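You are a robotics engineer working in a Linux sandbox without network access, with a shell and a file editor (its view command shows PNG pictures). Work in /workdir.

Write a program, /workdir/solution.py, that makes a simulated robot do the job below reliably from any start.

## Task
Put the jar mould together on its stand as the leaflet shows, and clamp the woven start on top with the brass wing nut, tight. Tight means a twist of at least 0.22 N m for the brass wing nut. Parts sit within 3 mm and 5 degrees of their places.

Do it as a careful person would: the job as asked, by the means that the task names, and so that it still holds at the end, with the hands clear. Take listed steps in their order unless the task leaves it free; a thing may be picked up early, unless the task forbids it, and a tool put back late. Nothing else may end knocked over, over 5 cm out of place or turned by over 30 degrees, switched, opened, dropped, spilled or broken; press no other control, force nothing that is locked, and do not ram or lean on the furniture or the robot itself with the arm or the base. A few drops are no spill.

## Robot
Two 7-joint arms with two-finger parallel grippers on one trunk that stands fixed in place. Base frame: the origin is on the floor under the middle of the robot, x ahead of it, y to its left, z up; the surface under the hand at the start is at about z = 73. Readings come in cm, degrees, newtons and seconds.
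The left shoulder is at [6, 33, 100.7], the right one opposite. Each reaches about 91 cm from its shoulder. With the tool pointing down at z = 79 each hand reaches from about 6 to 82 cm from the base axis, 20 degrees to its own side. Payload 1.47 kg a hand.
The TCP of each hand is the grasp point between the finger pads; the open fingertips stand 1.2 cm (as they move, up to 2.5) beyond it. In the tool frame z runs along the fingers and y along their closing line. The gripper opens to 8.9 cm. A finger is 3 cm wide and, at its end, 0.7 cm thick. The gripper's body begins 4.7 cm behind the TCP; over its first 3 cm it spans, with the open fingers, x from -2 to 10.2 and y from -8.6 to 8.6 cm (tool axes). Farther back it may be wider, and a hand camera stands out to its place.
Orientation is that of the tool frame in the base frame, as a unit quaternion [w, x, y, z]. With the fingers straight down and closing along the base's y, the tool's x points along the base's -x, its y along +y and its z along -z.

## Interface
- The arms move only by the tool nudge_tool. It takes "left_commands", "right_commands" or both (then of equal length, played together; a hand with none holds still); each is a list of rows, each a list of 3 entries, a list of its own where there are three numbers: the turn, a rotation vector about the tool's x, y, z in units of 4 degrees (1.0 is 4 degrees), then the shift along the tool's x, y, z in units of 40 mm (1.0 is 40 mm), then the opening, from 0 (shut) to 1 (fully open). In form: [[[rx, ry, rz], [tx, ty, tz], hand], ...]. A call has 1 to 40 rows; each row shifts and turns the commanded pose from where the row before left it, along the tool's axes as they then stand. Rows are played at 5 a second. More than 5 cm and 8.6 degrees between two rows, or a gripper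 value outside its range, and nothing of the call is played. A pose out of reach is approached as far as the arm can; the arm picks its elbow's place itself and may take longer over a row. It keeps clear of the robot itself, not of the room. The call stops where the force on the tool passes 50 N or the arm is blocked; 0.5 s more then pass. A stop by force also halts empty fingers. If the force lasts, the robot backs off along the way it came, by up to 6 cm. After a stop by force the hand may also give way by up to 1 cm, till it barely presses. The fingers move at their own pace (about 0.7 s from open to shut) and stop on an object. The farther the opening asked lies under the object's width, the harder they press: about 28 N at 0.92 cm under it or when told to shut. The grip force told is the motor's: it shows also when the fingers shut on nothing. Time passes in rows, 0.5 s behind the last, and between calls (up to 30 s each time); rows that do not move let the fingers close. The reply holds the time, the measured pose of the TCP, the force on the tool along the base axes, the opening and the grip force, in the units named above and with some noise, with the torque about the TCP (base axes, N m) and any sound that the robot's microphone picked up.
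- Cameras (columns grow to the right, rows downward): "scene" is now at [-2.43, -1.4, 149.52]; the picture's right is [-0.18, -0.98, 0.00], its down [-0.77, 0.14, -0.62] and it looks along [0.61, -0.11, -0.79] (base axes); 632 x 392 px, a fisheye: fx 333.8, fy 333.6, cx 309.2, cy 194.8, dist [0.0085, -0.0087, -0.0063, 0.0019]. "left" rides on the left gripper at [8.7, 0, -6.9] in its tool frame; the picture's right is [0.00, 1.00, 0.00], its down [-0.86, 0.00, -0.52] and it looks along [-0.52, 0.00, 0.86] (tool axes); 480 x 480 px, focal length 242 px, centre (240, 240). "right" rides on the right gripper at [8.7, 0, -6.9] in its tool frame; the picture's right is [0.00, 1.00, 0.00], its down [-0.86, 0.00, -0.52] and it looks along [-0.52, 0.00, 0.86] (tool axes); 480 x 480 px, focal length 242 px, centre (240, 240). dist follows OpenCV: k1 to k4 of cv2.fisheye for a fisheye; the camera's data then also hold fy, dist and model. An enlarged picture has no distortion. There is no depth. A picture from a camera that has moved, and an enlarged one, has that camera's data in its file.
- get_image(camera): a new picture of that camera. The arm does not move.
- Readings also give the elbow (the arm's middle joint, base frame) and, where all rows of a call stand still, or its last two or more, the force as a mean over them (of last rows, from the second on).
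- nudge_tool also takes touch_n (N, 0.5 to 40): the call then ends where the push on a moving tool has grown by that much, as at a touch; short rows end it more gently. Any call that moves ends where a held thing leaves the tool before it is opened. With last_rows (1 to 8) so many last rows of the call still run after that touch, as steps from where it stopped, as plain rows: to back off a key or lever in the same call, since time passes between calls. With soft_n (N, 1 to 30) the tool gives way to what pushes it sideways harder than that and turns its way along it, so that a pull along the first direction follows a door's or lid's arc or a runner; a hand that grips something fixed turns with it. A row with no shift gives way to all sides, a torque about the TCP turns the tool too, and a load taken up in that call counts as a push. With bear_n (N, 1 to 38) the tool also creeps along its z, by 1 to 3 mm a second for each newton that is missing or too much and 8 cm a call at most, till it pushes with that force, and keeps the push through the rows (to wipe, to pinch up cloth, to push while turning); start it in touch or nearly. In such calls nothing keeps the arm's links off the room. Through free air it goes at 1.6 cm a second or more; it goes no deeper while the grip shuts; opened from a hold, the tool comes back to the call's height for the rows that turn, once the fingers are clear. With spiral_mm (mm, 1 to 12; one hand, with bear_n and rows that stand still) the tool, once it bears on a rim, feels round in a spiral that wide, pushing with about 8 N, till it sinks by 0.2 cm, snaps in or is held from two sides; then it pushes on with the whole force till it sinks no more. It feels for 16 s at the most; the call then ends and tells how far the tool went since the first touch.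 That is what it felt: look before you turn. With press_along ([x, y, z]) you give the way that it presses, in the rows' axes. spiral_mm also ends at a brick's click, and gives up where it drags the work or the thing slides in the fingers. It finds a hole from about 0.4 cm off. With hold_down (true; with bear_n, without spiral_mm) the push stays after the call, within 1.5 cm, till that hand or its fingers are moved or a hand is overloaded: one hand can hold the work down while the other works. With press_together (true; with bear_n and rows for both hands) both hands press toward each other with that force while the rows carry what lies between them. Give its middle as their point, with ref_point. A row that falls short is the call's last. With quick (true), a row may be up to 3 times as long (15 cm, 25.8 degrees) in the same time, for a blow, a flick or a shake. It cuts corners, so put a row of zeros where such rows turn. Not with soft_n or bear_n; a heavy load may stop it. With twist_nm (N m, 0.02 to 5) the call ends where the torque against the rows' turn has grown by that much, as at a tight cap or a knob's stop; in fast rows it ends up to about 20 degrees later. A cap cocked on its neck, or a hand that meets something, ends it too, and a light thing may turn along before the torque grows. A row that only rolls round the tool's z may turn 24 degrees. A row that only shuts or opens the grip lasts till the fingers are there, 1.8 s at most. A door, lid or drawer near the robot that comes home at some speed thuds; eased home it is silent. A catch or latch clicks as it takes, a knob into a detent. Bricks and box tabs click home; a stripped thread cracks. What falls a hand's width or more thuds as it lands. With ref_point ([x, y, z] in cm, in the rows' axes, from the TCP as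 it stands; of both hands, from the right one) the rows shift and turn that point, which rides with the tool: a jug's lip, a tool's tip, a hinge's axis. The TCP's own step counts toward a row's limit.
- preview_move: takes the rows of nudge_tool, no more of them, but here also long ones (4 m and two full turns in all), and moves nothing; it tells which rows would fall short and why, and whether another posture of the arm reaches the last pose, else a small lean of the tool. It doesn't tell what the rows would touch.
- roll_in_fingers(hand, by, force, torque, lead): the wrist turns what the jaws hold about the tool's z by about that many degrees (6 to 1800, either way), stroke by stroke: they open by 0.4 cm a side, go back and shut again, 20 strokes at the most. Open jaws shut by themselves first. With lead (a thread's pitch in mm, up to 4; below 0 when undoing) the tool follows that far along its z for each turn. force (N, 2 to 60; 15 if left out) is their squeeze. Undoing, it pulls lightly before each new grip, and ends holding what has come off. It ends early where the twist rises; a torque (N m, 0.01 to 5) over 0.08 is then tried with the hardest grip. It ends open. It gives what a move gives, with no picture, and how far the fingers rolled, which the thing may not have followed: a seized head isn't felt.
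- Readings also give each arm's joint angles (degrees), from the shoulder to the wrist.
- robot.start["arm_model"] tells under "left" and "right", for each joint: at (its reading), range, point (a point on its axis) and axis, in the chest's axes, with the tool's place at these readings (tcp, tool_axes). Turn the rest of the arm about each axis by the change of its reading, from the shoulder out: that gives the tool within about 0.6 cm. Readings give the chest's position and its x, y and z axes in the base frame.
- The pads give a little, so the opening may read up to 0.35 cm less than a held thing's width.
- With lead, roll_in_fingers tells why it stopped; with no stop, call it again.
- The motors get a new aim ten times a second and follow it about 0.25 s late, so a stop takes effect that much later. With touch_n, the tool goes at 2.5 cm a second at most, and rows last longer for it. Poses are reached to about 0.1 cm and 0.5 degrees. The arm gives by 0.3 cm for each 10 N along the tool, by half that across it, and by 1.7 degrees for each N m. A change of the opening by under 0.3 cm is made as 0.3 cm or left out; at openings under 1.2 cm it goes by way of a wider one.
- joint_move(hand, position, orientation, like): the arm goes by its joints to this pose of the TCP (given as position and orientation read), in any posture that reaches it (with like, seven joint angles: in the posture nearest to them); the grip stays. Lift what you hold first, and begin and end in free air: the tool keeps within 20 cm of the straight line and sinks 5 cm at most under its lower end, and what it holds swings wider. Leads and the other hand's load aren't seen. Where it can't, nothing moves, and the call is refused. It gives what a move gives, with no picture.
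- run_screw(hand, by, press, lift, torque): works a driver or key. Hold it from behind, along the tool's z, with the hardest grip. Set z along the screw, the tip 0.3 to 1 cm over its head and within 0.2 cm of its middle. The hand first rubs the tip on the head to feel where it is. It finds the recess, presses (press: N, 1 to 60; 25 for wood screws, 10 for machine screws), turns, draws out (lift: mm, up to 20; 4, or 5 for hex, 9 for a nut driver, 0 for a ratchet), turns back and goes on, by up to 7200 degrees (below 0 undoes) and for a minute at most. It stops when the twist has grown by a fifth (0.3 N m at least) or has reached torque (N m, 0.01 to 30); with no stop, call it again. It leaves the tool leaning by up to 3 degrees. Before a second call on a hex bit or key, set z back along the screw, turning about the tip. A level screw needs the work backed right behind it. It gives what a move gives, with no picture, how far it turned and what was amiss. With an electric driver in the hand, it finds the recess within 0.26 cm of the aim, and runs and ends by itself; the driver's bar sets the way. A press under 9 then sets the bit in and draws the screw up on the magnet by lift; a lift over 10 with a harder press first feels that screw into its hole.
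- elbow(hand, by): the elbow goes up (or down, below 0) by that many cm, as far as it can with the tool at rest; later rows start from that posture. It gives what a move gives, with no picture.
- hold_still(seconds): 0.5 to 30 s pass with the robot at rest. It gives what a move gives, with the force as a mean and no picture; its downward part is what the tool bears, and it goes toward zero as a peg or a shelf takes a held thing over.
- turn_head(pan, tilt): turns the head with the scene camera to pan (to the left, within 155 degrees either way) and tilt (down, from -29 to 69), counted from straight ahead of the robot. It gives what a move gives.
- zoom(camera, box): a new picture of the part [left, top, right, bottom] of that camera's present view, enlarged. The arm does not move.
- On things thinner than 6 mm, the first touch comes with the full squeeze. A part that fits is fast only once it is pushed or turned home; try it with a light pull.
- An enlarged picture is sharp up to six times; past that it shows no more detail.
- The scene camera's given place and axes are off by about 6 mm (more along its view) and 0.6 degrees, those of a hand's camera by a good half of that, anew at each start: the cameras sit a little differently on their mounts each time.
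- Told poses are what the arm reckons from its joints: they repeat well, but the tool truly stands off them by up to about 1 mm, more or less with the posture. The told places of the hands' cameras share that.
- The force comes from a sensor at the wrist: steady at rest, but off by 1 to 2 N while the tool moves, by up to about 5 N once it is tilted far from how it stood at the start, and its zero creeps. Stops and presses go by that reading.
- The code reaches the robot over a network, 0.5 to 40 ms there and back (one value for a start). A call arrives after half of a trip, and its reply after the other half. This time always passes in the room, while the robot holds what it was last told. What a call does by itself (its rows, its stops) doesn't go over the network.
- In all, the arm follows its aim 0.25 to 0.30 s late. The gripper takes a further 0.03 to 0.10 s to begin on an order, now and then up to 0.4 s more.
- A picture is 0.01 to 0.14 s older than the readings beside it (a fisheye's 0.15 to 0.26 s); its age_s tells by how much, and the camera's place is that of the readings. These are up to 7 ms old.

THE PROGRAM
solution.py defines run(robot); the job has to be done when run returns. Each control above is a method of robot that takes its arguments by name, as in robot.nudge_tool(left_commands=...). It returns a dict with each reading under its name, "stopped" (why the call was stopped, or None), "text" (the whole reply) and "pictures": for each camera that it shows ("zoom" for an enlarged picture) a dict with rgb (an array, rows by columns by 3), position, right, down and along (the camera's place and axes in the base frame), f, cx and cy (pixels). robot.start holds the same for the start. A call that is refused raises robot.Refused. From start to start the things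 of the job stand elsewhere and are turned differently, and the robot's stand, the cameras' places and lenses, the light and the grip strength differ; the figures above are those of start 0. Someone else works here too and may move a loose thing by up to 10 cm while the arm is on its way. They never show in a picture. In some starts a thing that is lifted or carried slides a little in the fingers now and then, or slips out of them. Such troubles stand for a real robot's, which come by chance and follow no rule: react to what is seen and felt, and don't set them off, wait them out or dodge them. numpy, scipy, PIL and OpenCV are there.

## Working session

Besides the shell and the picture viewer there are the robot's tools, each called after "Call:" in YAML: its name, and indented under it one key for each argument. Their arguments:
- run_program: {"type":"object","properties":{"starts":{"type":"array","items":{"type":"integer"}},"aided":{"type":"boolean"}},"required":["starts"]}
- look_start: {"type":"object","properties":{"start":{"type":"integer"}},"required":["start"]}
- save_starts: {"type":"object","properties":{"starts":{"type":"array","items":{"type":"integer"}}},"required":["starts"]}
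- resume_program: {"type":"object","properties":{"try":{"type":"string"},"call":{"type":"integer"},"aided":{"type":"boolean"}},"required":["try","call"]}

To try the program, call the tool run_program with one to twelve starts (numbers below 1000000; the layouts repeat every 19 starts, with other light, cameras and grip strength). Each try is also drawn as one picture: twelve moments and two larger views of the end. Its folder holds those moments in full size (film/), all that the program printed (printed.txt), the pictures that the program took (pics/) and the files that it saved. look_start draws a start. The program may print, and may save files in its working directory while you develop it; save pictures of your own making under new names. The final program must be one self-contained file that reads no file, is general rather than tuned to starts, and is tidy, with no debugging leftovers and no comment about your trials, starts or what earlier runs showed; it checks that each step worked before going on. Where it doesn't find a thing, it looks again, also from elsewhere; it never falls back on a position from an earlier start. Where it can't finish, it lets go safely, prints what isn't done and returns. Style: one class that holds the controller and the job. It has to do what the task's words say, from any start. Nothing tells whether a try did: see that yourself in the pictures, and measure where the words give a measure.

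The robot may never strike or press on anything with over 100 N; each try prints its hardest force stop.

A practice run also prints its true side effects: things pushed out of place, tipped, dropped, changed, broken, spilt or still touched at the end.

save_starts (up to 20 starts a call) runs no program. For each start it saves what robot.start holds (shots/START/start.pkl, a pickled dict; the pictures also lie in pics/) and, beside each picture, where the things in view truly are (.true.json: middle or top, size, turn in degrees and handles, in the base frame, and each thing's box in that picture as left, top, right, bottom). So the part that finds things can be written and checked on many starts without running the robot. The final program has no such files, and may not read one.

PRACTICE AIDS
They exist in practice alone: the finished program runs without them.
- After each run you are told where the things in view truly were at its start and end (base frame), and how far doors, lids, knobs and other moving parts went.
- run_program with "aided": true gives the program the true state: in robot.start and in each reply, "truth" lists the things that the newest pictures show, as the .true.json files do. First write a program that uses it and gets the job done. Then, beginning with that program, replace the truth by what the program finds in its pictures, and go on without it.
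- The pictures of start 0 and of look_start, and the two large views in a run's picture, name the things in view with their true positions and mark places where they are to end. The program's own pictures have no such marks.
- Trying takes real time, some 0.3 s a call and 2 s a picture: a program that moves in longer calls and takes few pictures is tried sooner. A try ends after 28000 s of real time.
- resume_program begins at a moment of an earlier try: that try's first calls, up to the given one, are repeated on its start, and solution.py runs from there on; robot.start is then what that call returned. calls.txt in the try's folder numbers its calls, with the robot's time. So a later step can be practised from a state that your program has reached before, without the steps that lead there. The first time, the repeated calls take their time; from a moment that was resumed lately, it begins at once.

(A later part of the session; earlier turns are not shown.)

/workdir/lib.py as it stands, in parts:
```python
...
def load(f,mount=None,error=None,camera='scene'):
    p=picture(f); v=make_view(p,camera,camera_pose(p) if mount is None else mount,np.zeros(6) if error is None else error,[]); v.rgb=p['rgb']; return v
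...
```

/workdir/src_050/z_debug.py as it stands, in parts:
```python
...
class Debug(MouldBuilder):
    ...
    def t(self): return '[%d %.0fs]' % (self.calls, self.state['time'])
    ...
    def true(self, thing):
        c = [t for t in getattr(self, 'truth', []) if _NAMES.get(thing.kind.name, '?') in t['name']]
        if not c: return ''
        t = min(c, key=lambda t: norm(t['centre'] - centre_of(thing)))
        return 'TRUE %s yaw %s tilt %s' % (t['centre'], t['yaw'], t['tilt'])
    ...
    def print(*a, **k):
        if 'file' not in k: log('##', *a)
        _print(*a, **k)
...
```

```bash
cd /workdir && sed -n 501,1002p src/d_job.py
```

```text
        """The parts' places on the stand, in the leaflet's order."""
        places = [(kind, pose(SOCKET_RADIUS * heading(angle), angle * Z))
                  for kind, angles in ((WIDE, (270, 30, 150)), (NARROW, (90, 330, 210)))
                  for angle in angles]
        places += [(kind, pose(z * Z)) for kind, z in (
            (CORE, 0), (HOOP, 10), (DISC, 11.75), (NUT, 12.95))]
        self.seats = [Record(kind=kind, pose=self.stand.pose @ T) for kind, T in places]

    def sits(self, part, seat):
        off = (part.pose - seat.pose)[:3, 3]
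        if part.kind is NUT:
            return norm(off[:2]) < 0.5 and -1.5 < off[2] < 0.4 and part.pose[2, 2] > 0.99
        axes = (2, 0) if part.kind.symmetry == 1 else (2,)
        return (norm(off) < 0.45
                and all(angle_between(part.pose[:3, i], seat.pose[:3, i]) < 4.5 for i in axes))

    def is_seated(self, part):
        return any(self.sits(part, seat) for seat in self.seats if seat.kind is part.kind)

    def open_seats(self):
        return [seat for seat in self.seats
                if not any(self.sits(part, seat) for part in self.all_of(seat.kind))]

    def free_spots(self, radius, maps):
        """A few bare places on the table, in front of the stand if it may be."""
        places, bare = bare_table(self.tiles, self.table)
        near = norm(places - centre_of(self.stand), axis=-1) < KIT_RADIUS - 8
        empty = (bare & near & (room(maps, 1, places) > -1)).astype(np.uint8)
        room_around = cv2.distanceTransform(empty, cv2.DIST_L2, 5)
        spots = places[room_around >= min(radius + 3, room_around.max())]
        wishes = apply(self.stand.pose, [(-14, -15, 0), (-14, 0, 0), (-14, 15, 0)])
        return spots[np.unique(norm(spots - wishes[:, None], axis=2).argmin(1))]

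    def nut_rests(self):
        """Upright on the mould or on a rack; on its side, with the lower wing over a rack's edge."""
        edges = [pose((3.2 * x, 4.7 * y, 0), (90 - 90 * x) * Z) for x in (-1, 1) for y in (-1, 1)]
        edges += [pose(13.5 * y * Y, 90 * y * Z) for y in (-1, 1)]
        on_rack = [edge @ pose((-1.7, 0, 0.94), 21 * Y) @ pose(turn=a * X) @ pose(-Z)
                   for edge in edges for a in (-90, 90)]
        on_rack += [pose(y * Y, a * Z) for y in (-4.7, 4.7) for a in range(0, 180, 30)]
        return ([rack.pose @ T for rack in self.all_of(RACK) for T in on_rack]
                + [self.stand.pose @ pose(2.15 * heading(a) + 12.05 * Z, (a + 90) * Z)
                   for a in range(0, 360, 30)])

    def rests(self, part, maps):
        """Poses in which a part can be set down on the way, by place and twin."""
        kind, spots = part.kind, self.free_spots(part.kind.radius, maps)
        places = spots if kind.symmetry > 1 else [
            hole for hole in self.holes if (room(maps, 0, hole + ring(4.5, 0.5)) > 0).all()]
        poses = [pose(place, a * Z) for place in places for a in range(0, 360 // kind.symmetry, 30)]
        if kind is NUT:
            poses += self.nut_rests()
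        else:
            up = part.pose[2, :3]
            ups = [*kind.lying] + [up] * all(angle_between(up, other) > 15 for other in (Z, *kind.lying))
            poses += [moved(T, spot - apply(T, kind.centre) * (1, 1, 0))
                      for spot in spots for T in resting_poses(kind, ups, 30)]
        return np.array([twins(kind, T)[::1 + kind.symmetry // 12] for T in poses])

    def moves(self, part, seat):
        """The moves that take a part to its seat or to a rest on the way there, the best first."""
        kind, grips, maps = part.kind, self.grips[part.kind.name], self.maps(part)
        starts, goals = twins(kind, part.pose), twins(kind, seat.pose)
        if kind is NUT:
            goals = twins(DISC, seat.pose)
        own, picks, puts, found = {}, {}, {}, []

        def offer(hand, ends, poses, manner):
            costs = own[hand] + picks[hand].min(1) + ends.min(1)
            found.extend((costs[i], hand, i, poses[ends[i].argmin()], manner)
                         for i in best_of_groups(grips, costs))

        for hand in HANDS:
            own[hand] = grips.cost + sum(
                (grips.group == group) + 1.0 * (abs(grips.group - group) < 200)
                for failed, by, group in self.failures if failed is kind and by == hand)
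            picks[hand] = grip_costs(maps, hand, grips, starts, PLAIN)
            puts[hand] = grip_costs(maps, hand, grips, goals, kind)
            if kind is NUT:
                roll = coordinates(hand, goals @ grips.tool[:, None])[..., 5]
                puts[hand][~grips.plain[:, None] | (roll > -100)] = np.inf
            offer(hand, puts[hand], goals, kind)
        rests = self.rests(part, maps)
        if min((f[0] for f in found), default=np.inf) > EXTRA_MOVE + 2:
            stays = {hand: grip_costs(maps, hand, grips, rests.reshape(-1, 4, 4), PLAIN)
                     .reshape(-1, *rests.shape[:2]) for hand in HANDS}
            places = apply(rests[:, 0], kind.centre)
            extra = EXTRA_MOVE + sum(norm(places - centre_of(end), axis=1) for end in (part, seat)) / 40
            onward = np.full(len(rests), np.inf)
            for hand in HANDS * 2:
                stay = stays[hand].min(2)
                ends = own[hand] + np.minimum(puts[hand].min(1), (stay + onward).min(1))
                onward = np.minimum(onward, extra + (ends[:, None] + stay).min(0))
            for hand in HANDS:
                offer(hand, (stays[hand] + onward[:, None]).reshape(len(grips.cost), -1),
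                      rests.reshape(-1, 4, 4), PLAIN)
        return [Record(cost=cost, hand=hand, start=starts[picks[hand][i].argmin()], goal=goal,
                       manner=manner, grip=Record(**{key: row[i] for key, row in vars(grips).items()}))
                for cost, hand, i, goal, manner in sorted(found, key=lambda f: f[0])]

    def slides(self, part, maps):
        """Pushes that a part is free to follow, each with a point on its line and the pose it leads to.

        A long part may also be pushed near one end, which turns it.
        """
        centre, cloud = centre_of(part), apply(part.pose, part.kind.cloud)
        least = min(room(maps, 0, cloud).min(), 0) - 0.3
        for way in ring(1, 0, range(0, 360, 20)):
            across = np.cross(Z, way)
            for lever in (0, -1, 1) if np.ptp(cloud @ across) > 9 else (0,):
                for length in range(1, 13):
                    shift = length * way * (1 - 0.45 * abs(lever))
                    end = moved(turned(part.pose, -7 * lever * length * Z, centre), shift)
                    if (room(maps, 0, apply(end, part.kind.cloud)).min() < least
                            or not self.on_table(centre + shift + 8 * way)):
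                        break
                    if length % 3 == 0:
                        yield Record(through=centre + 3.5 * lever * across, shift=length * way, end=end)

    def on_table(self, point):
        return inside(self.area, np.append(point[:2], self.table))

    def fingertip_places(self, part, slide, maps):
        """Where the fingertips can start a push, on the part or behind it, and their idle way."""
        way, cloud = unit(slide.shift), apply(part.pose, part.kind.cloud) - slide.through
        cloud = cloud[abs(cloud @ np.cross(Z, way)) < 1.5]
        top = slide.through + cloud[abs(cloud @ way) < 1.5, 2].max(initial=0) * Z
        yield top, 0 * way
        for idle in (1, 3):
            behind = slide.through + way * ((cloud @ way).min() - idle - 0.6)
            behind[2] -= room(maps, 0, behind)
            if behind[2] < top[2] - 0.3 and self.on_table(behind - 2 * way):
                yield behind, idle * way

    def drags(self, part):
        """Ways to slide a part with the shut fingertips to where it can be gripped; the best first."""
        maps, everything, grips = self.maps(part), self.maps(), self.grips[part.kind.name]
        slides, fingers, found = list(self.slides(part, maps)), finger_points(0, 0), []
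        ends = np.reshape([slide.end for slide in slides], (-1, 4, 4))
        gains = np.min([(grip_costs(maps, hand, grips, ends, PLAIN) + grips.cost[:, None]).min(0)
                        for hand in HANDS], axis=0).clip(0, 12)
        spots = self.free_spots(part.kind.radius, maps)
        gains += 0.3 * norm(apply(ends, part.kind.centre)[:, None] - spots, axis=2).min(1)
        leans = [0 * Z, *(lean for tilt in (20, 40) for lean in ring(tilt, 0, range(0, 360, 45)))]
        turns = np.array([pose(turn=lean) @ pose(turn=roll * Z) @ DOWN
                          for lean in leans for roll in range(0, 360, 45)])
        for i in gains.argsort()[:30]:
            for tip, idle in self.fingertip_places(part, slides[i], maps):
                tools = moved(turns, tip + 0.6 * Z - apply(turns, tip_reach(0) * Z))
                cost = gains[i] + 5 * (not idle.any()) + 3 * sum(norm(tip - t) < 2 for t in self.pushed_at)
                for hand in HANDS:
                    costs = np.where(is_free(everything, 0, hand, tools, fingers), cost, np.inf)
                    for share in np.linspace(0, 1, 4):
                        T = moved(tools, share * (slides[i].shift + idle))
                        costs += np.where(is_free(maps, 0, hand, T, fingers), strain(hand, T) / 4, np.inf)
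                    if np.isfinite(costs).any():
                        found.append(Record(cost=costs.min(), hand=hand, shift=slides[i].shift + idle,
                                            tip=tip, end=ends[i], tool=moved(tools[costs.argmin()], 1.5 * Z)))
        return sorted(found, key=lambda drag: drag.cost)

    # ------------------------------------------------------------ handling

    def grasp(self, hand, part, grip, width, aim):
        self.set_gap(hand, aim)
        if self.state[hand + '_grip_force'] < 10:
            self.set_gap(hand, aim - 0.35)
        if not -0.25 < self.gap(hand) - width < 0.3 or self.state[hand + '_grip_force'] < 8:
            raise RuntimeError(f'the fingers did not get the {part.kind.name}')
        self.held = Record(hand=hand, part=part, grip=grip, gap=self.gap(hand), origin=part.pose,
                           at=inv(self.tool(hand)) @ part.pose)

    def confirm(self, hand, part, least):
        """Corrects a part's pose by a close look; forgets the part if it is not there."""
        if self.refit(part, [self.look_at(hand, part)], (0.5, 0.5, 0.03), (0.5, 0.5, 4)) < least:
            self.distrust(part)
            raise RuntimeError(f'the {part.kind.name} is not where it was')

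    def pick(self, hand, part, grip):
        """Takes a part and lifts it clear."""
        back = pose(-(grip.depth + STAND_OFF) * Z)
        self.set_gap(hand, grip.gap)
        self.travel(hand, part.pose @ grip.tool @ back)
        self.confirm(hand, part, GOOD_FIT)
        grasp = part.pose @ grip.tool
        self.settle(hand, grasp @ back)
        if self.feel(hand, (grasp - self.tool(hand))[:3, 3], 4):
            if norm((grasp - self.tool(hand))[:3, 3]) > 0.4:
                raise RuntimeError(f'the fingers met something on their way to the {part.kind.name}')
            self.feel(hand, 0.2 * Z, 10)
        self.confirm(hand, part, FAIR_FIT)
        self.grasp(hand, part, grip, grip.width, grip.width - grip.squeeze)
        self.held.at[1, 3] = inv(grip.tool)[1, 3]
        if self.feel(hand, lift_from(self.maps(part), part) * Z, 12):
            raise RuntimeError(f'the {part.kind.name} does not come free')
        self.check_hold()

    def check_hold(self):
        """Looks how the part sits in the fingers now: it may have slid, or swung between the pads."""
        hand, part, before = self.held.hand, self.held.part, self.held.part.pose
        tool = self.tool(hand)
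        best = self.refit(part, [self.look_at(hand, part)], (0.4, 0.03, 0.4), (1, 5, 1), tool), part.pose
        if best[0] < SURE_FIT:
            view, pads = self.look_at(hand, part, 0.6 * part.kind.radius), apply(tool, 1.2 * Z)
            guesses = [(moved(before, -drop * Z), 0.05 + drop / 15) for drop in (0, 0.6, 1.2)]
            if best[0] < GOOD_FIT:
                swung = [turned(before, angle * tool[:3, 1], pads) for angle in range(-84, 85, 6)]
                guesses += [(T, 0.2) for _, T in match(part.kind, swung, view, self.others(part), 0.7)[:3]]
            for part.pose, doubt in guesses:
                goodness = self.refit(part, [view], (0.4, 0.1, 0.4), (3, 5, 3), tool) - doubt
                best = max(best, (goodness, part.pose), key=lambda entry: entry[0])
        goodness, part.pose = best
        self.held.at = inv(tool) @ part.pose
        if goodness < FAIR_FIT:
            raise RuntimeError(f'the {part.kind.name} is not as it was in the fingers')

    def seeming_offset(self, hand, point):
        """How far off a point on the stand looks from where the hand is, by the stand and the mould."""
        view = self.hand_view(hand, point + np.vstack([ring(3.5, 0), 1.5 * Z]), 0.5)
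        told = eye_of(view)
        seated = [part for part in self.all_of(WIDE, NARROW, CORE, HOOP) if self.is_seated(part)]
        beliefs = [belief(part, (0.1, 0.1, 0.03), 0.5) for part in seated]
        fit([belief(self.stand, 0.001, 0.001), *beliefs], [view], self.things,
            (0.025, 0.012, 0.006, 0.006), wobble=0.1)
        for prior in beliefs:
            prior.thing.pose = prior.pose
        return apply(told @ inv(eye_of(view)), point) - point

    def put(self, goal, manner):
        """Carries the part to a pose and lowers it by touch, feeling round if it stops too high."""
        hand, part, held = self.held.hand, self.held.part, self.held
        stations = [moved(goal, offset_from(goal, offset)) for offset in manner.way]
        self.travel(hand, stations[0] @ inv(held.at))
        self.check_hold()
        if manner is not PLAIN:
            landmark = goal[:3, 3] + (13 * Z if manner is CORE else 0)
            offset = self.seeming_offset(hand, landmark)
            goal, *stations = (moved(T, offset) for T in (goal, *stations))
        for station in stations[:-1]:
            self.settle(hand, station @ inv(held.at))
        maps = self.maps(part)
        sideways = unit(np.cross(Z, centre_of(part) - (self.tool(hand) @ HAND_CAMERA)[:3, 3]))
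        for ahead, aside in FEELING_ROUND:
            shift = ahead * np.cross(sideways, Z) + aside * sideways
            self.settle(hand, moved(stations[-1], shift) @ inv(held.at))
            heights = np.arange(0, manner.slack + 0.05, 0.1)
            tools = np.array([moved(goal, z * Z) @ inv(held.at) for z in heights])
            blocked = ~is_free(maps, 0, hand, tools, finger_points(held.grip.gap, held.grip.width))
            lowest = max(heights[blocked & (heights > 0.15)], default=-0.4)
            self.feel(hand, (goal[2, 3] + lowest - part.pose[2, 3]) * Z, 3.5, 0.3)
            if manner.spiral < (part.pose - goal)[2, 3] < manner.caught + 0.8:
                self.rest(hand, spiral_mm=5, **self.bearing_down(hand, 4))
            if (part.pose - goal)[2, 3] < manner.caught or 'it sank' in (self.state['stopped'] or ''):
                return
            self.feel(hand, (stations[-1] - part.pose)[2, 3] * Z, 12)
            self.check_hold()
        raise RuntimeError(f'the {part.kind.name} does not go into its place')

    def release(self):
        """Opens the fingers and draws them back."""
        held, self.held = self.held, None
        self.set_gap(held.hand, held.grip.gap)
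        self.feel(held.hand, -(held.grip.depth + STAND_OFF) * self.tool(held.hand)[:3, 2], 8)

    def drag(self, part):
        """Draws a part that no grip can reach towards the open table."""
        for drag in self.drags(part)[:10]:
            hand = drag.hand
            self.make_room_for(hand)
            if self.in_reach(hand, [drag.tool, moved(drag.tool, drag.shift - 2 * Z)]):
                break
        else:
            self.distrust(part)
            raise RuntimeError(f'no hand can get at the {part.kind.name}')
        self.pushed_at.append(drag.tip)
        self.set_gap(hand, 0)
        self.travel(hand, drag.tool)
        if not self.feel(hand, -3.2 * Z, 2.5, 0.3):
            raise RuntimeError(f'the fingertips touch nothing at the {part.kind.name}')
        self.follow(hand, [moved(self.tool(hand), drag.shift)], 0.6, 4, touch_n=15,
                    **self.bearing_down(hand, 3))
        self.feel(hand, 6 * Z, 10)
        part.pose = drag.end
        self.inspect(part)

    def set_aside(self):
        """Puts what is held back where it came from or, failing that, down on the open table."""
        hand, part = self.held.hand, self.held.part
        self.feel(hand, lift_from(self.maps(part), part) * Z, 12)
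        try:
            self.put(self.held.origin, PLAIN)
        except RuntimeError:
            if not self.held:
                return
            self.put_anywhere()
        self.release()
        self.inspect(part)

    def put_anywhere(self):
        """Lowers what is held until it touches, over a bare place if the hand can get to one."""
        hand, part, maps = self.held.hand, self.held.part, self.maps(self.held.part)
        spots = self.free_spots(part.kind.radius, maps) + (part.kind.radius + 2) * Z
        tools = np.array([moved(turned(self.tool(hand), angle * Z, centre_of(part)), spot - centre_of(part))
                          for spot in spots for angle in range(0, 360, 30)])
        costs = strain(hand, tools) + distance(coordinates(hand, tools),
                                               coordinates(hand, self.tool(hand))) / 20
        costs[~is_free(maps, 1, hand, tools, finger_points(FULL_GAP, 0))] = np.inf
        for tool in tools[costs.argsort()[:5]]:
            try:
                self.travel(hand, tool)
                break
            except RuntimeError:
                if not self.held:
                    raise
        self.feel(hand, (self.table - self.tool(hand)[2, 3]) * Z, 3)

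    def can_make(self, move, part):
        """Whether there is a way for a move, and the arm can follow it."""
        maps, grip = self.maps(part), move.grip
        gate = moved(move.goal, offset_from(move.goal, move.manner.way[0]))
        lifted = moved(move.start, lift_from(maps, part) * Z)
        route = find_route(maps, move.hand, lifted @ grip.tool, gate @ grip.tool, grip.width,
                           apply(inv(grip.tool), part.kind.cloud))
        if route is None:
            return False
        self.make_room_for(move.hand)
        return self.in_reach(move.hand, [move.start @ grip.tool, *route[::4], move.goal @ grip.tool])

    def bring(self, part, seat):
        """Takes a part to its seat, or one move nearer to it."""
        move = next((move for move in self.moves(part, seat)[:25] if self.can_make(move, part)), None)
        if not move:
            return self.drag(part)
        self.failures.append((part.kind, move.hand, move.grip.group))
        part.pose = move.start
        self.pick(move.hand, part, move.grip)
        self.put(move.goal, move.manner)
        if move.manner is NUT:
            self.turn_nut(move.hand, ref_point=self.held.at[:3, 3].tolist())
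        self.release()
        if move.manner is not NUT:
            part.pose = move.goal
        spread = (0.3, 2) if move.manner is PLAIN else ((0.1, 0.1, 0.3), 0.7)
        goodness = self.refit(part, [self.look_at(move.hand, part)], *spread)
        if goodness >= (SURE_FIT if move.manner is PLAIN else GOOD_FIT):
            self.failures.pop()
        elif not self.inspect(part):
            raise RuntimeError(f'the {part.kind.name} is not where it was put')
        if self.sits(part, seat) and move.manner is not NUT:
            part.pose = move.goal

    # ------------------------------------------------------------ the wing nut

    def roll(self, hand, angle, step, **options):
        """Rolls the tool about its own axis; a positive angle tightens a nut."""
        count = int(np.ceil(abs(angle) / step))
        row = [[0, 0, angle / count / 4], [0, 0, 0], self.gaps[hand] / FULL_GAP]
        return self.play(hand, [row] * count, **options)

    def turn_nut(self, hand, **options):
        """Turns the held nut as far as the wrist can, under a light push; tells whether it bound."""
        angle = 120 - coordinates(hand, self.tool(hand))[5]
        return self.roll(hand, angle, 10, bear_n=3, twist_nm=0.1, **options)

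    def twist(self, hand):
        self.rest(hand)
        return self.state[hand + '_wrist_torque'][2]

    def pull_tight(self, hand, zero):
        """Turns the nut on by small steps while it resists; the twist once it is tight, else None."""
        for step in range(18):
            self.roll(hand, 2, 1)
            twist = self.twist(hand) - zero
            if twist > TIGHT:
                return twist
            if twist < 0.015 * (step - 4):
                break
        return None

    def wing_grasp(self, hand, nut, centre):
        """The upright tool pose on the nut's wings from which the wrist can make half a turn."""
        along = unit(nut.pose[:3, 0] * (1, 1, 0))
        at = np.append(centre[:2], nut.pose[2, 3] + 1.35 + tip_reach(0.4))
        tools = np.array([frame(x, np.cross(-Z, x), -Z, at) for x in (along, -along)])
        return tools[abs(coordinates(hand, tools)[:, 5] + 60).argmin()]

    def tighten(self):
        """Runs the nut down in half turns and tightens it by the wrist's torque reading."""
        nut, = self.all_of(NUT)
        centre = self.stand.pose[:3, 3]
        hand = min(HANDS, key=lambda hand: strain(hand, self.wing_grasp(hand, nut, centre))
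                   + 0.01 * norm(self.tool(hand)[:3, 3] - centre))
        self.make_room_for(hand)
        self.set_gap(hand, 5.9)
        self.travel(hand, moved(self.wing_grasp(hand, nut, centre), 2.5 * Z))
        if self.refit(nut, [self.look_at(hand, nut)], 0.2, (0.3, 0.3, 15)) < FAIR_FIT:
            self.forget(nut)
            raise RuntimeError('the wing nut is not on the rod')
        centre, top = nut.pose[:3, 3], nut.pose[2, 3]
        grip = Record(gap=2.5, depth=1.0)
        for stroke in range(24):
            self.settle(hand, self.wing_grasp(hand, nut, centre))
            zero = self.twist(hand)
            self.grasp(hand, nut, grip, 0.4, 0)
            if self.turn_nut(hand):
                self.tight_at = self.pull_tight(hand, zero)
            if self.tight_at:
                self.release()
                self.refit(nut, [self.look_at(hand, nut)], 0.3, (0.3, 0.3, 5))
                return
            if stroke > 5 and top - nut.pose[2, 3] < 0.03 * stroke:
                self.release()
                raise RuntimeError('the wing nut does not take the thread')
            self.held = None
            self.set_gap(hand, 5.9)
            self.roll(hand, -180, 20)
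        raise RuntimeError('the wing nut does not come tight')

    # ------------------------------------------------------------ the whole

    def assemble(self):
        """Seats the parts in the leaflet's order; of like parts, one that has fallen goes first."""
        for _ in range(30):
            seats = self.open_seats()
            if not seats:
                return
            seat = seats[0]
            loose = [part for part in self.all_of(seat.kind) if not self.is_seated(part)]
            self.bring(min(loose or [self.locate(seat.kind)],
                           key=lambda part: norm(centre_of(part) - centre_of(seat))
                           + 50 * (part.pose[2, 2] > 0.9)), seat)
            if seat.kind is HOOP:
                self.check_mould()
        raise RuntimeError('the parts do not stay in their places')

    def back_off(self):
        """Sets down what is held and raises the hands."""
        if self.held:
            with suppress(RuntimeError):
                self.set_aside()
        for hand in HANDS:
            tool = self.tool(hand)
            if tool[2, 3] < self.table + 22:
                self.set_gap(hand, max(self.gaps[hand], self.gap(hand) + 1))
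                self.feel(hand, -3 * tool[:3, 2], 8)
                self.feel(hand, (self.table + 22 - self.tool(hand)[2, 3]) * Z, 8)

    def get_bearings(self):
        """Finds the kit and calibrates on it. The head's camera and the hands' take turns to look."""
        self.survey()
        self.things, self.stand = [], None
        for error in self.errors.values():
            error[:] = 0
        self.find_kit(self.overviews() if len(self.troubles) % 2 else self.tiles)
        self.calibrate()
        self.lay_out_seats()

    def attempt(self):
        """Looks how things stand and does what is left of the job."""
        if self.seats:
            self.take_stock()
        else:
            self.get_bearings()
        if not self.tight_at:
            self.check_mould()
            self.find_missing()
            self.assemble()
            self.tighten()
            self.take_stock()

    def is_hopeless(self):
        last = self.troubles[-SAME_TROUBLES:]
        return len(self.troubles) >= MOST_TROUBLES or (len(last) == SAME_TROUBLES and len(set(last)) == 1)

    def report(self):
        left = [f'{seat.kind.name} not seen in its place' for seat in self.open_seats()]
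        if not self.seats:
            left.append('nothing put together')
        if not self.tight_at:
            left.append('wing nut not tight')
        if left:
            print(f'Not done: {", ".join(left)}.')
        else:
            print(f'The mould is together and the wing nut is tight at {self.tight_at:.2f} N m.')

    def do_job(self):
        while not self.is_hopeless():
            try:
                self.attempt()
                break
            except MISHAPS as trouble:
                self.troubles.append(str(trouble))
                print(f'Trouble: {trouble}.')
                with suppress(*MISHAPS):
                    self.back_off()
        for hand in HANDS:
            with suppress(*MISHAPS):
                self.park(hand)
        self.report()


def run(robot):
    MouldBuilder(robot).do_job()
```

View /workdir/v/m.png

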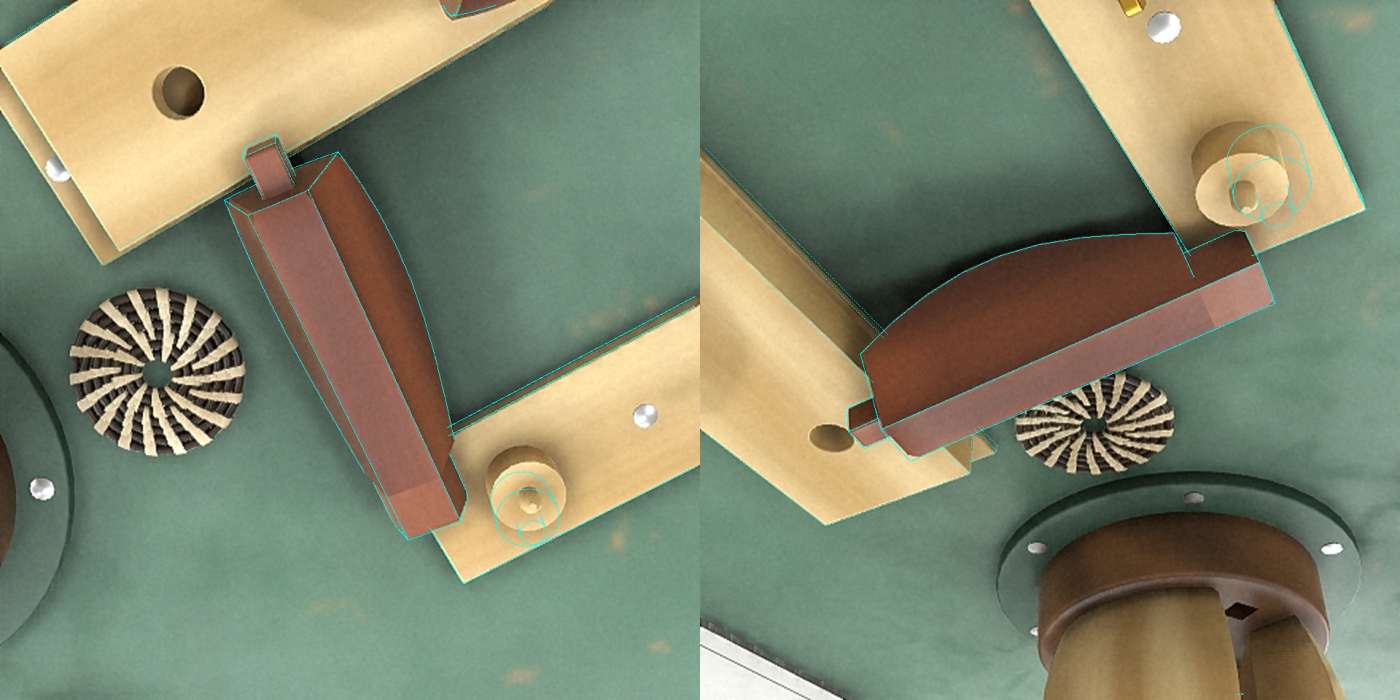

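```bash
cd /workdir && ls shots | head -50 | tr '\n' ' '; ls shots/0 shots/0/pics; python3 - <<'E'
import json,glob
j=json.load(open(sorted(glob.glob('shots/0/pics/*scene*.true.json'))[0]))
print(json.dumps(j)[:2500])
E
cat src/z_debug.py; cat t18.py; cat lg3.sh
```

```text
0 1 10 11 12 13 14 15 16 17 18 2 3 4 5 6 7 8 9 shots/0:
pics
start.pkl

shots/0/pics:
000_left.json
000_left.png
000_left.true.json
000_right.json
000_right.png
000_right.true.json
000_scene.json
000_scene.png
000_scene.true.json
{"time_s": 0.0, "things": [{"name": "wide mould stave", "centre": [58.5, 24.0, 80.3], "size": [3.8, 7.8, 13.1], "yaw": -180.0, "tilt": 0, "foot_top_z": [73.7, 86.8], "box": [166, 169, 196, 205]}, {"name": "narrow key stave", "centre": [58.5, -29.0, 80.3], "size": [3.8, 4.4, 13.1], "yaw": -180.0, "tilt": 0, "foot_top_z": [73.7, 86.8], "box": [358, 145, 374, 180]}, {"name": "wide mould stave", "centre": [58.5, 14.5, 80.3], "size": [3.8, 7.8, 13.1], "yaw": -180.0, "tilt": 0, "foot_top_z": [73.7, 86.8], "box": [199, 164, 228, 201]}, {"name": "narrow key stave", "centre": [58.5, -38.5, 80.3], "size": [3.8, 4.4, 13.1], "yaw": 180.0, "tilt": 0, "foot_top_z": [73.7, 86.8], "box": [386, 141, 404, 176]}, {"name": "wide mould stave", "centre": [58.5, 5.0, 80.3], "size": [3.8, 7.8, 13.1], "yaw": -180.0, "tilt": 0, "foot_top_z": [73.7, 86.8], "box": [232, 159, 261, 196]}, {"name": "narrow key stave", "centre": [58.5, -48.0, 80.3], "size": [3.8, 4.4, 13.1], "yaw": 180.0, "tilt": 0, "foot_top_z": [73.7, 86.8], "box": [414, 139, 433, 173]}, {"name": "round mould core", "centre": [39.2, -10.5, 78.9], "size": [4.6, 4.6, 11.8], "yaw": 64.0, "tilt": 0, "foot_top_z": [73.0, 84.9], "box": [305, 217, 324, 254]}, {"name": "brass neck hoop", "centre": [40.9, 10.5, 73.8], "size": [8.2, 8.2, 1.6], "yaw":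 -147.0, "tilt": 0, "foot_top_z": [73.0, 74.6], "box": [217, 235, 250, 267]}, {"name": "woven jar start", "centre": [43.0, -32.0, 75.4], "size": [5.6, 5.6, 0.4], "yaw": 90.0, "tilt": 0, "foot_top_z": [75.2, 75.6], "box": [378, 209, 398, 227]}, {"name": "brass wing nut", "centre": [43.0, -40.5, 75.0], "size": [4.9, 1.9, 2.3], "yaw": -90.0, "tilt": 0, "foot_top_z": [73.8, 76.1], "box": [408, 211, 424, 219]}, {"name": "split rim peg", "centre": [42.0, 46.6, 76.4], "size": [2.3, 1.2, 4.6], "yaw": 0.0, "tilt": 0, "foot_top_z": [74.1, 78.7], "box": [102, 251, 113, 266]}, {"name": "split rim peg", "centre": [42.0, 50.0, 76.4], "size": [2.3, 1.2, 4.6], "yaw": 0.0, "tilt": 0, "foot_top_z": [74.1, 78.7], "box": [91, 251, 103, 266]}]}


FORCE = {}
BLIND = False
PROBE = False
LATE = {}
from collections import Counter
import time as _time, pickle as _pickle
_log = open('log.txt', 'w')
def log(*a):
    print(*a, file=_log, flush=True)
def _draw(v, things, k=1):
    im = np.ascontiguousarray(v.rgb[..., ::-1]).copy()
    for t in things:
        for u, w in outline(t, v, [x for x in _B.things if x.pose is not t.pose], 500).pixels: im[int(round(w)), int(round(u))] = (255, 255, 0)
    return im
_make_view = make_view
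def make_view(picture, *a):
    v = _make_view(picture, *a); v.rgb = picture['rgb']; return v
def _p(T):
    f = lambda v, n: ','.join('%g' % (round(x, n) + 0) for x in v)
    return '(%s) ' % f(T[:3, 3], 2) + ('yaw%.0f' % np.degrees(np.arctan2(T[1, 0], T[0, 0])) if T[2, 2] > .998 else 'z(%s) x(%s)' % (f(T[:3, 2], 2), f(T[:3, 0], 2)))
_NAMES = {'wide stave': 'wide', 'narrow stave': 'narrow', 'core': 'core', 'hoop': 'neck hoop', 'woven start': 'woven jar', 'wing nut': 'wing nut'}
class Debug(MouldBuilder):
    n = 0; calls = 0; quiet = False
    def t(self): return '[%d %.0fs]' % (self.calls, self.state['time'])
    def call(self, control, **kw):
        self.calls += 1
        r = super().call(control, **kw)
        if r.get('stopped'):
            h = 'left' if 'left_commands' in kw else 'right'
            log('     stop', self.t(), r['stopped'][11:60].replace(' hand): the force on the tool', ''), r[h + '_finger_gap'], self.held.part.pose[:3, 3].round(2) if self.held else r[h + '_position'])
        for l in r['text'].split('\n'):
            if 'out of reach' in l: h = l.split()[0]; log('     SHORT', self.t(), h, l[l.index('('):][:90], r[h + '_position'], r[h + '_joint angles'], r[h + '_elbow'])
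        if 'sound' in r['text'] or 'hear' in r['text']: log('     SOUND', self.t(), [l for l in r['text'].split('\n') if 'sound' in l or 'hear' in l])
        if r.get('truth') and r['truth'] is not getattr(self, 'truth', None):
            self.truth = r['truth']; self.seen = getattr(self, 'seen', {})
            for t in self.truth:
                if any(k in t['name'] for k in ('core', 'neck hoop', 'woven jar', 'wing nut')):
                    old = self.seen.get(t['name']); self.seen[t['name']] = t['centre']
                    if old and norm(np.subtract(old, t['centre'])) > 1 and not (self.held and _NAMES[self.held.part.kind.name] in t['name']): log('     MOVED', self.t(), t['name'], old, t['centre'], t['tilt'])
        return r
    def in_reach(self, hand, goals):
        self.calls += 1
        ok = super().in_reach(hand, goals)
        if not ok: log('     not in reach', hand, coordinates(hand, np.array(goals)).round(2).tolist())
        return ok
    def true(self, thing):
        c = [t for t in getattr(self, 'truth', []) if _NAMES.get(thing.kind.name, '?') in t['name']]
        if not c: return ''
        t = min(c, key=lambda t: norm(t['centre'] - centre_of(thing)))
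        return 'TRUE %s yaw %s tilt %s' % (t['centre'], t['yaw'], t['tilt'])
    def save(self, tag, views, things):
        self.n += 1
        cv2.imwrite('d%03d_%s.jpg' % (self.n, tag), np.hstack([cv2.resize(_draw(v, things), (480, 480)) for v in views]))
        return 'd%03d' % self.n
    def refit(self, thing, views, *a):
        b = thing.pose; q = super().refit(thing, views, *a)
        if not self.quiet:
            log('   refit', self.t(), self.save(thing.kind.name[:4], views, [thing]), 'q %.2f' % q, 'd', (centre_of(thing) - apply(b, thing.kind.centre)).round(2), turn_between(b, thing.pose).round(1), 'at', thing.pose[:3, 3].round(2), self.true(thing))
        return q
    def confirm(self, hand, part, least):
        log('   CONFIRM', part.kind.name, least); super().confirm(hand, part, least)
    def check_mould(self):
        super().check_mould()
        if PROBE and not self.probed.get(len(self.open_seats())) and self.open_seats():
            self.probed[len(self.open_seats())] = 1; seat = self.open_seats()[0]; things = list(self.things); log('PROBE', seat.kind.name)
            self.inspect(self.add(seat.kind, seat.pose), SURE_FIT); self.things = things
    probed = {}
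    late = None
    def feel(self, hand, shift, touch, step=0.5):
        if LATE and self.held and touch == 3.5 and self.last_pick.manner is not PLAIN:
            if self.late is None: self.late = Counter(); self.rng2 = np.random.default_rng(int(abs(self.errors['left'][0]) * 1e6))
            key = (self.held.part.kind.name, len(self.open_seats()))
            if self.late[key] < LATE.get(key[0], 0) and (key[1] not in (10, 9)):
                self.late[key] += 1; self.drop_at = self.rng2.uniform(0.0, 0.8)
        return super().feel(hand, shift, touch, step)
    def hand_view(self, *a):
        self.last_views = getattr(self, 'last_views', [])[-1:] + [super().hand_view(*a)]
        return self.last_views[-1]
    def inspect(self, part, *a):
        self.quiet = True; b = part.pose; self.dump()
        try: ok = super().inspect(part, *a)
        finally: self.quiet = False
        log(' inspect', self.t(), part.kind.name, ok, 'SEAT' * len(a), self.save('insp', self.last_views, [part]), [round(float(quality(part, v, self.things)), 2) for v in self.last_views], getattr(self, 'explained', ''), 'from', b[:3, 3].round(0), 'to', _p(part.pose), self.true(part)); self.explained = ''
        return ok
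    def explain(self, part, views):
        t = _time.process_time(); q = super().explain(part, views); self.explained = getattr(self, 'explained', '') + ' %.2f/%.0fs' % (q, _time.process_time() - t); return q
    def calibrate(self):
        super().calibrate()
        self.dump(); log('calibrated', self.t(), {k: e.round(2).tolist() for k, e in self.errors.items()}, 'table %.2f' % self.table)
        log('   ', ' | '.join('%s %s' % (t.kind.name[:4], t.pose[:3, 3].round(2).tolist()) for t in self.things), 'yaw', turn_between(np.eye(4), self.stand.pose).round(2))
    def find_kit(self, views):
        if BLIND and not self.troubles: raise RuntimeError('forced blind')
        try: super().find_kit(views)
        finally: cv2.imwrite('kit%d.jpg' % len(self.troubles), np.hstack([_draw(v, self.things) for v in views])); log('kit', ' | '.join('%s %s' % (t.kind.name[:4], t.pose[:3, 3].round(1).tolist()) for t in self.things))
    def seeming_offset(self, hand, point):
        d = super().seeming_offset(hand, point); log('   offset', d.round(2), self.save('stand', self.last_views[-1:], [self.stand] + [p for p in self.all_of(*PARTS) if self.is_seated(p)])); return d
    def moves(self, part, seat):
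        m = super().moves(part, seat); self.last_moves = m; return m
    def pick(self, hand, part, grip):
        m = self.last_pick = [m for m in self.last_moves if m.grip is grip][0]
        log('PICK', self.t(), part.kind.name, hand, 'group', grip.group, 'depth %.2f cost %.1f' % (grip.depth, m.cost), _p(part.pose), '->', 'REST' if m.manner is PLAIN else 'seat', _p(m.goal), 'j', [round(j) for j in self.state[hand + '_joint angles'][:3]])
        super().pick(hand, part, grip); log('   held gap', self.held.gap, self.state[hand + '_grip_force'])
    def put(self, goal, manner):
        super().put(goal, manner); log('   put', self.t(), (self.held.part.pose - goal)[:3, 3].round(2), self.state[self.held.hand + '_wrist_force'])
    def twist(self, hand):
        t = super().twist(hand); log('     twist', t, self.tool(hand)[:3, 3], self.gap(hand), self.state[hand + '_wrist_force'], self.state[hand + '_joint angles'][6]); return t
    def dump(self):
        _pickle.dump(dict(things=[(t.kind.name, t.pose) for t in self.things], errors=self.errors, table=self.table, holes=self.holes, area=self.area and self.area.corners, failures=[(k.name, h, g) for k, h, g in self.failures]), open('state%d.pkl' % self.calls, 'wb'))
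    def drag(self, part):
        d = self.drags(part); log('DRAG', self.t(), part.kind.name, _p(part.pose), len(d), d and (d[0].hand, round(d[0].cost, 1), d[0].shift.round(1), _p(d[0].tool))); self.dump()
        super().drag(part)
    def grasp(self, hand, *a):
        try: super().grasp(hand, *a)
        except RuntimeError: log('     gap', self.gap(hand), self.state[hand + '_grip_force'], self.tool(hand)[:3, 3]); raise
    def set_aside(self):
        log('SET ASIDE', self.t()); super().set_aside()
    rng = None; dropped = None
    def travel(self, hand, goal):
        if FORCE and self.held and self.last_pick.manner is not PLAIN:
            if self.rng is None: self.rng = np.random.default_rng(int(abs(self.errors['left'][0]) * 1e6)); self.dropped = Counter()
            key = (self.held.part.kind.name, len(self.open_seats()))
            if self.dropped[key] < FORCE.get(key[0], 0):
                self.dropped[key] += 1; self.drop_at = self.rng.uniform(0.03, 1)
        super().travel(hand, goal)
    drop_at = None
    def play(self, hand, rows, **options):
        if self.drop_at is not None:
            k = int(self.drop_at * len(rows)); self.drop_at = None; gap = self.held.grip.gap + 1
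            rows = rows[:k] + [[r[0], r[1], min(1, gap / FULL_GAP)] for r in rows[k:k + 3]]; self.gaps[hand] = min(gap, FULL_GAP)
            super().play(hand, rows, **options); log('FORCED DROP', self.t(), k, _p(self.held.part.pose)); self.lose_hold()
        return super().play(hand, rows, **options)
    def back_off(self):
        import sys, traceback
        log('BACK OFF', self.t()); self.dump(); super().back_off()
def run(robot):
    global _B, print
    _print = print
    def print(*a, **k):
        if 'file' not in k: log('##', *a)
        _print(*a, **k)
    _B = Debug(robot); t = _time.process_time()
    _B.do_job(); log('END', _B.t(), 'cpu %.0f' % (_time.process_time() - t))
from data import *
class R: start={'left_finger_gap':8.9,'right_finger_gap':8.9}
B=MouldBuilder(R)
def restore(r,n):
    s=state(r,n); P=pics(r); ks=sorted(P); mount=camera_pose(picture(P[ks[0]]))
    B.things=s.things; B.table=s.table; B.holes=s.holes; B.errors=s.errors; B.stand=B.all_of(STAND)[0]; B.lay_out_seats()
    B.tiles=[load(P[k],mount,s.errors['scene']) for k in ks[1:4]]
    places,bare=bare_table(B.tiles,B.table); B.area=solid(np.vstack([places[bare]-Z,places[bare]+Z])); return P,mount
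f=lambda v:np.round(v,1).tolist()
if __name__=='__main__':
  for r,n,k in (('runs/030_start13',91,WIDE),('runs/030_start13',447,NARROW),('runs/030_start13',500,NARROW)):
    restore(r,n); part=min(B.all_of(k),key=lambda p:p.pose[2,2]); B.pushed_at=[]
    for rep in range(3):
        t=time.time(); D=B.drags(part); d=D[0]
        print(n,len(D),round(time.time()-t),'c',f(centre_of(part)),d.hand,round(d.cost,1),'tip',f(d.tip),'shift',f(d.shift),'axis',f(d.tool[:3,2]),'end',f(apply(d.end,k.centre)),f(d.end[:3,2])); B.pushed_at.append(d.tip)
  P,mount=restore('runs/030_start15',794)
  ks=[k for k in sorted(P) if k>773][:3]; B.tiles=[load(P[k],mount,B.errors['scene']) for k in sorted(P) if k>773 and 'zoom' in P[k]][:3]
  B.things=B.others(*B.all_of(CORE)); t=time.time()
  for q,T in B.search(CORE,B.tiles,resting_poses(CORE,CORE.rests,15),B.things)[:6]: print(round(q,2),f(apply(T,CORE.centre)))
  print(time.time()-t)
#!/bin/bash
# lg3.sh run first_call last_call : compact log between two call numbers
awk -v a=$2 -v b=$3 '{ if (match($0,/\[[0-9]+ [0-9]+s\]/)) { n=substr($0,RSTART+1)+0 } if (n>=a && n<=b) print }' runs/$1/log.txt | grep -v "held gap\|offset\|^   put\|BACK OFF\|twist\|SOUND" | awk '/refit/{ if ($0 ~ /q (0\.[789]|1\.)/) next } {print}' | sed 's/   */ /g; s/\. /./g; s/\[ /[/g; s/ TRUE / T/; s/ stave//; s/np.float64//; s/ [0-9]*s\]/]/; s/Trouble: //; s/ depth [0-9.]*//' | cut -c1-${4:-190}
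```

```bash
cd /workdir && python3 - <<'E'
import re,glob,pickle,json,numpy as np
rows=[]
for r in sorted(glob.glob('runs/04[89]_*')+glob.glob('runs/05[02]_*')):
    st=sorted(int(re.findall(r'(\d+)\.pkl',x)[0]) for x in glob.glob(r+'/state*.pkl'))
    if not st: continue
    s=pickle.load(open(r+'/state%d.pkl'%st[0],'rb'))
    T=dict(s['things'])
    n=int(r.split('start')[1])%19
    tr=json.load(open('shots/%d/pics/000_scene.true.json'%n))['things']
    d=[t['centre'] for t in tr if 'woven jar' in t['name']]
    if 'board' in T and 'woven start' in T:
        loc=np.linalg.inv(T['board'])@T['woven start']
        st_loc=np.linalg.inv(T['stand'])@T['woven start']; b_loc=np.linalg.inv(T['stand'])@T['board']
        print(r[5:],n,'disc in board',loc[:2,3].round(2),'err',(T['woven start'][:2,3]-d[0][:2]).round(2) if d else None,'disc in stand',st_loc[:2,3].round(1),'board',b_loc[:2,3].round(1))
    else: print(r,list(T))
E
```

```text
048_start109 14 disc in board [-0.03  4.04] err [-0.03  0.03] disc in stand [-11.  -19.9] board [-11. -24.]
048_start110 15 disc in board [-0.01  4.04] err [-0.    0.11] disc in stand [-11. -20.] board [-11. -24.]
048_start111 16 disc in board [-0.04  4.06] err [0.05 0.08] disc in stand [-11. -20.] board [-11. -24.]
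048_start112 17 disc in board [0.01 4.02] err [0.1  0.06] disc in stand [-11. -20.] board [-11. -24.]
048_start113 18 disc in board [0.   4.04] err [0.05 0.14] disc in stand [-11.  -19.9] board [-11. -24.]
048_start114 0 disc in board [0.   4.03] err [0.04 0.09] disc in stand [-11.  -19.9] board [-11. -24.]
048_start115 1 disc in board [-0.03  4.03] err [-0.11  0.13] disc in stand [-11. -20.] board [-11. -24.]
048_start116 2 disc in board [-0.01  4.04] err [-0.    0.17] disc in stand [-11. -20.] board [-11. -24.]
048_start117 3 disc in board [-0.04  4.06] err [-0.08  0.09] disc in stand [-11.  -19.9] board [-11. -24.]
048_start118 4 disc in board [0.02 4.03] err [-0.05  0.  ] disc in stand [-10.9 -20. ] board [-11. -24.]
048_start119 5 disc in board [-0.04  4.02] err [-0.08  0.09] disc in stand [-11. -20.] board [-11. -24.]
048_start120 6 disc in board [-0.    4.08] err [0.17 0.16] disc in stand [-11.  -19.9] board [-11. -24.]
049_start121 7 disc in board [0.   4.03] err [-0.08  0.16] disc in stand [-11.  -19.9] board [-11. -24.]
049_start122 8 disc in board [-0.03  4.05] err [0.07 0.11] disc in stand [-11.  -19.9] board [-11. -24.]
049_start123 9 disc in board [-0.02  4.1 ] err [0.02 0.13] disc in stand [-11.  -19.9] board [-11. -24.]
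049_start124 10 disc in board [0.01 4.03] err [0.12 0.15] disc in stand [-11. -20.] board [-11. -24.]
049_start125 11 disc in board [-0.02  4.05] err [-0.04  0.23] disc in stand [-11.  -19.9] board [-11. -24.]
049_start126 12 disc in board [-0.01  4.08] err [0.02 0.06] disc in stand [-11.  -19.9] board [-11. -24.]
049_start127 13 disc in board [-0.01  4.04] err [0.01 0.06] disc in stand [-11. -20.] board [-11. -24.]
049_start128 14 disc in board [0.01 4.02] err [-0.02  0.05] disc in stand [-11. -20.] board [-11. -24.]
049_start129 15 disc in board [-0.    4.06] err [0.06 0.09] disc in stand [-11.  -19.9] board [-11. -24.]
049_start130 16 disc in board [0.03 4.04] err [0.08 0.06] disc in stand [-11. -20.] board [-11. -24.]
049_start131 17 disc in board [0.02 4.03] err [0.08 0.06] disc in stand [-11. -20.] board [-11. -24.]
049_start132 18 disc in board [0.01 4.04] err [-0.02  0.16] disc in stand [-11. -20.] board [-11. -24.]
050_start133 0 disc in board [-0.    4.05] err [0.1 0.1] disc in stand [-11.  -19.9] board [-11. -24.]
050_start134 1 disc in board [0.01 4.04] err [0.11 0.03] disc in stand [-11.  -19.9] board [-11. -24.]
050_start135 2 disc in board [-0.02  4.05] err [0.02 0.15] disc in stand [-11.  -19.9] board [-11. -24.]
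050_start136 3 disc in board [-0.01  4.03] err [-0.09  0.09] disc in stand [-11. -20.] board [-11. -24.]
050_start137 4 disc in board [-0.    4.04] err [0.01 0.12] disc in stand [-11. -20.] board [-11. -24.]
050_start138 5 disc in board [-0.06  4.02] err [-0.12 -0.01] disc in stand [-11.1 -20. ] board [-11. -24.]
050_start139 6 disc in board [-0.    4.07] err [0.07 0.13] disc in stand [-11.  -19.9] board [-11. -24.]
050_start140 7 disc in board [0.01 4.04] err [-0.08  0.11] disc in stand [-11. -20.] board [-11. -24.]
050_start141 8 disc in board [0.01 4.04] err [0.02 0.03] disc in stand [-11. -20.] board [-11. -24.]
050_start142 9 disc in board [-0.01  4.06] err [0.   0.05] disc in stand [-11.  -19.9] board [-11. -24.]
050_start143 10 disc in board [0.01 4.07] err [0.07 0.09] disc in stand [-11.  -19.9] board [-11. -24.]
050_start144 11 disc in board [-0.02  4.01] err [0.01 0.11] disc in stand [-11. -20.] board [-11. -24.]
052_start201 11 disc in board [-0.68  4.37] err [-0.64  0.42] disc in stand [-11.7 -19.6] board [-11. -24.]
```

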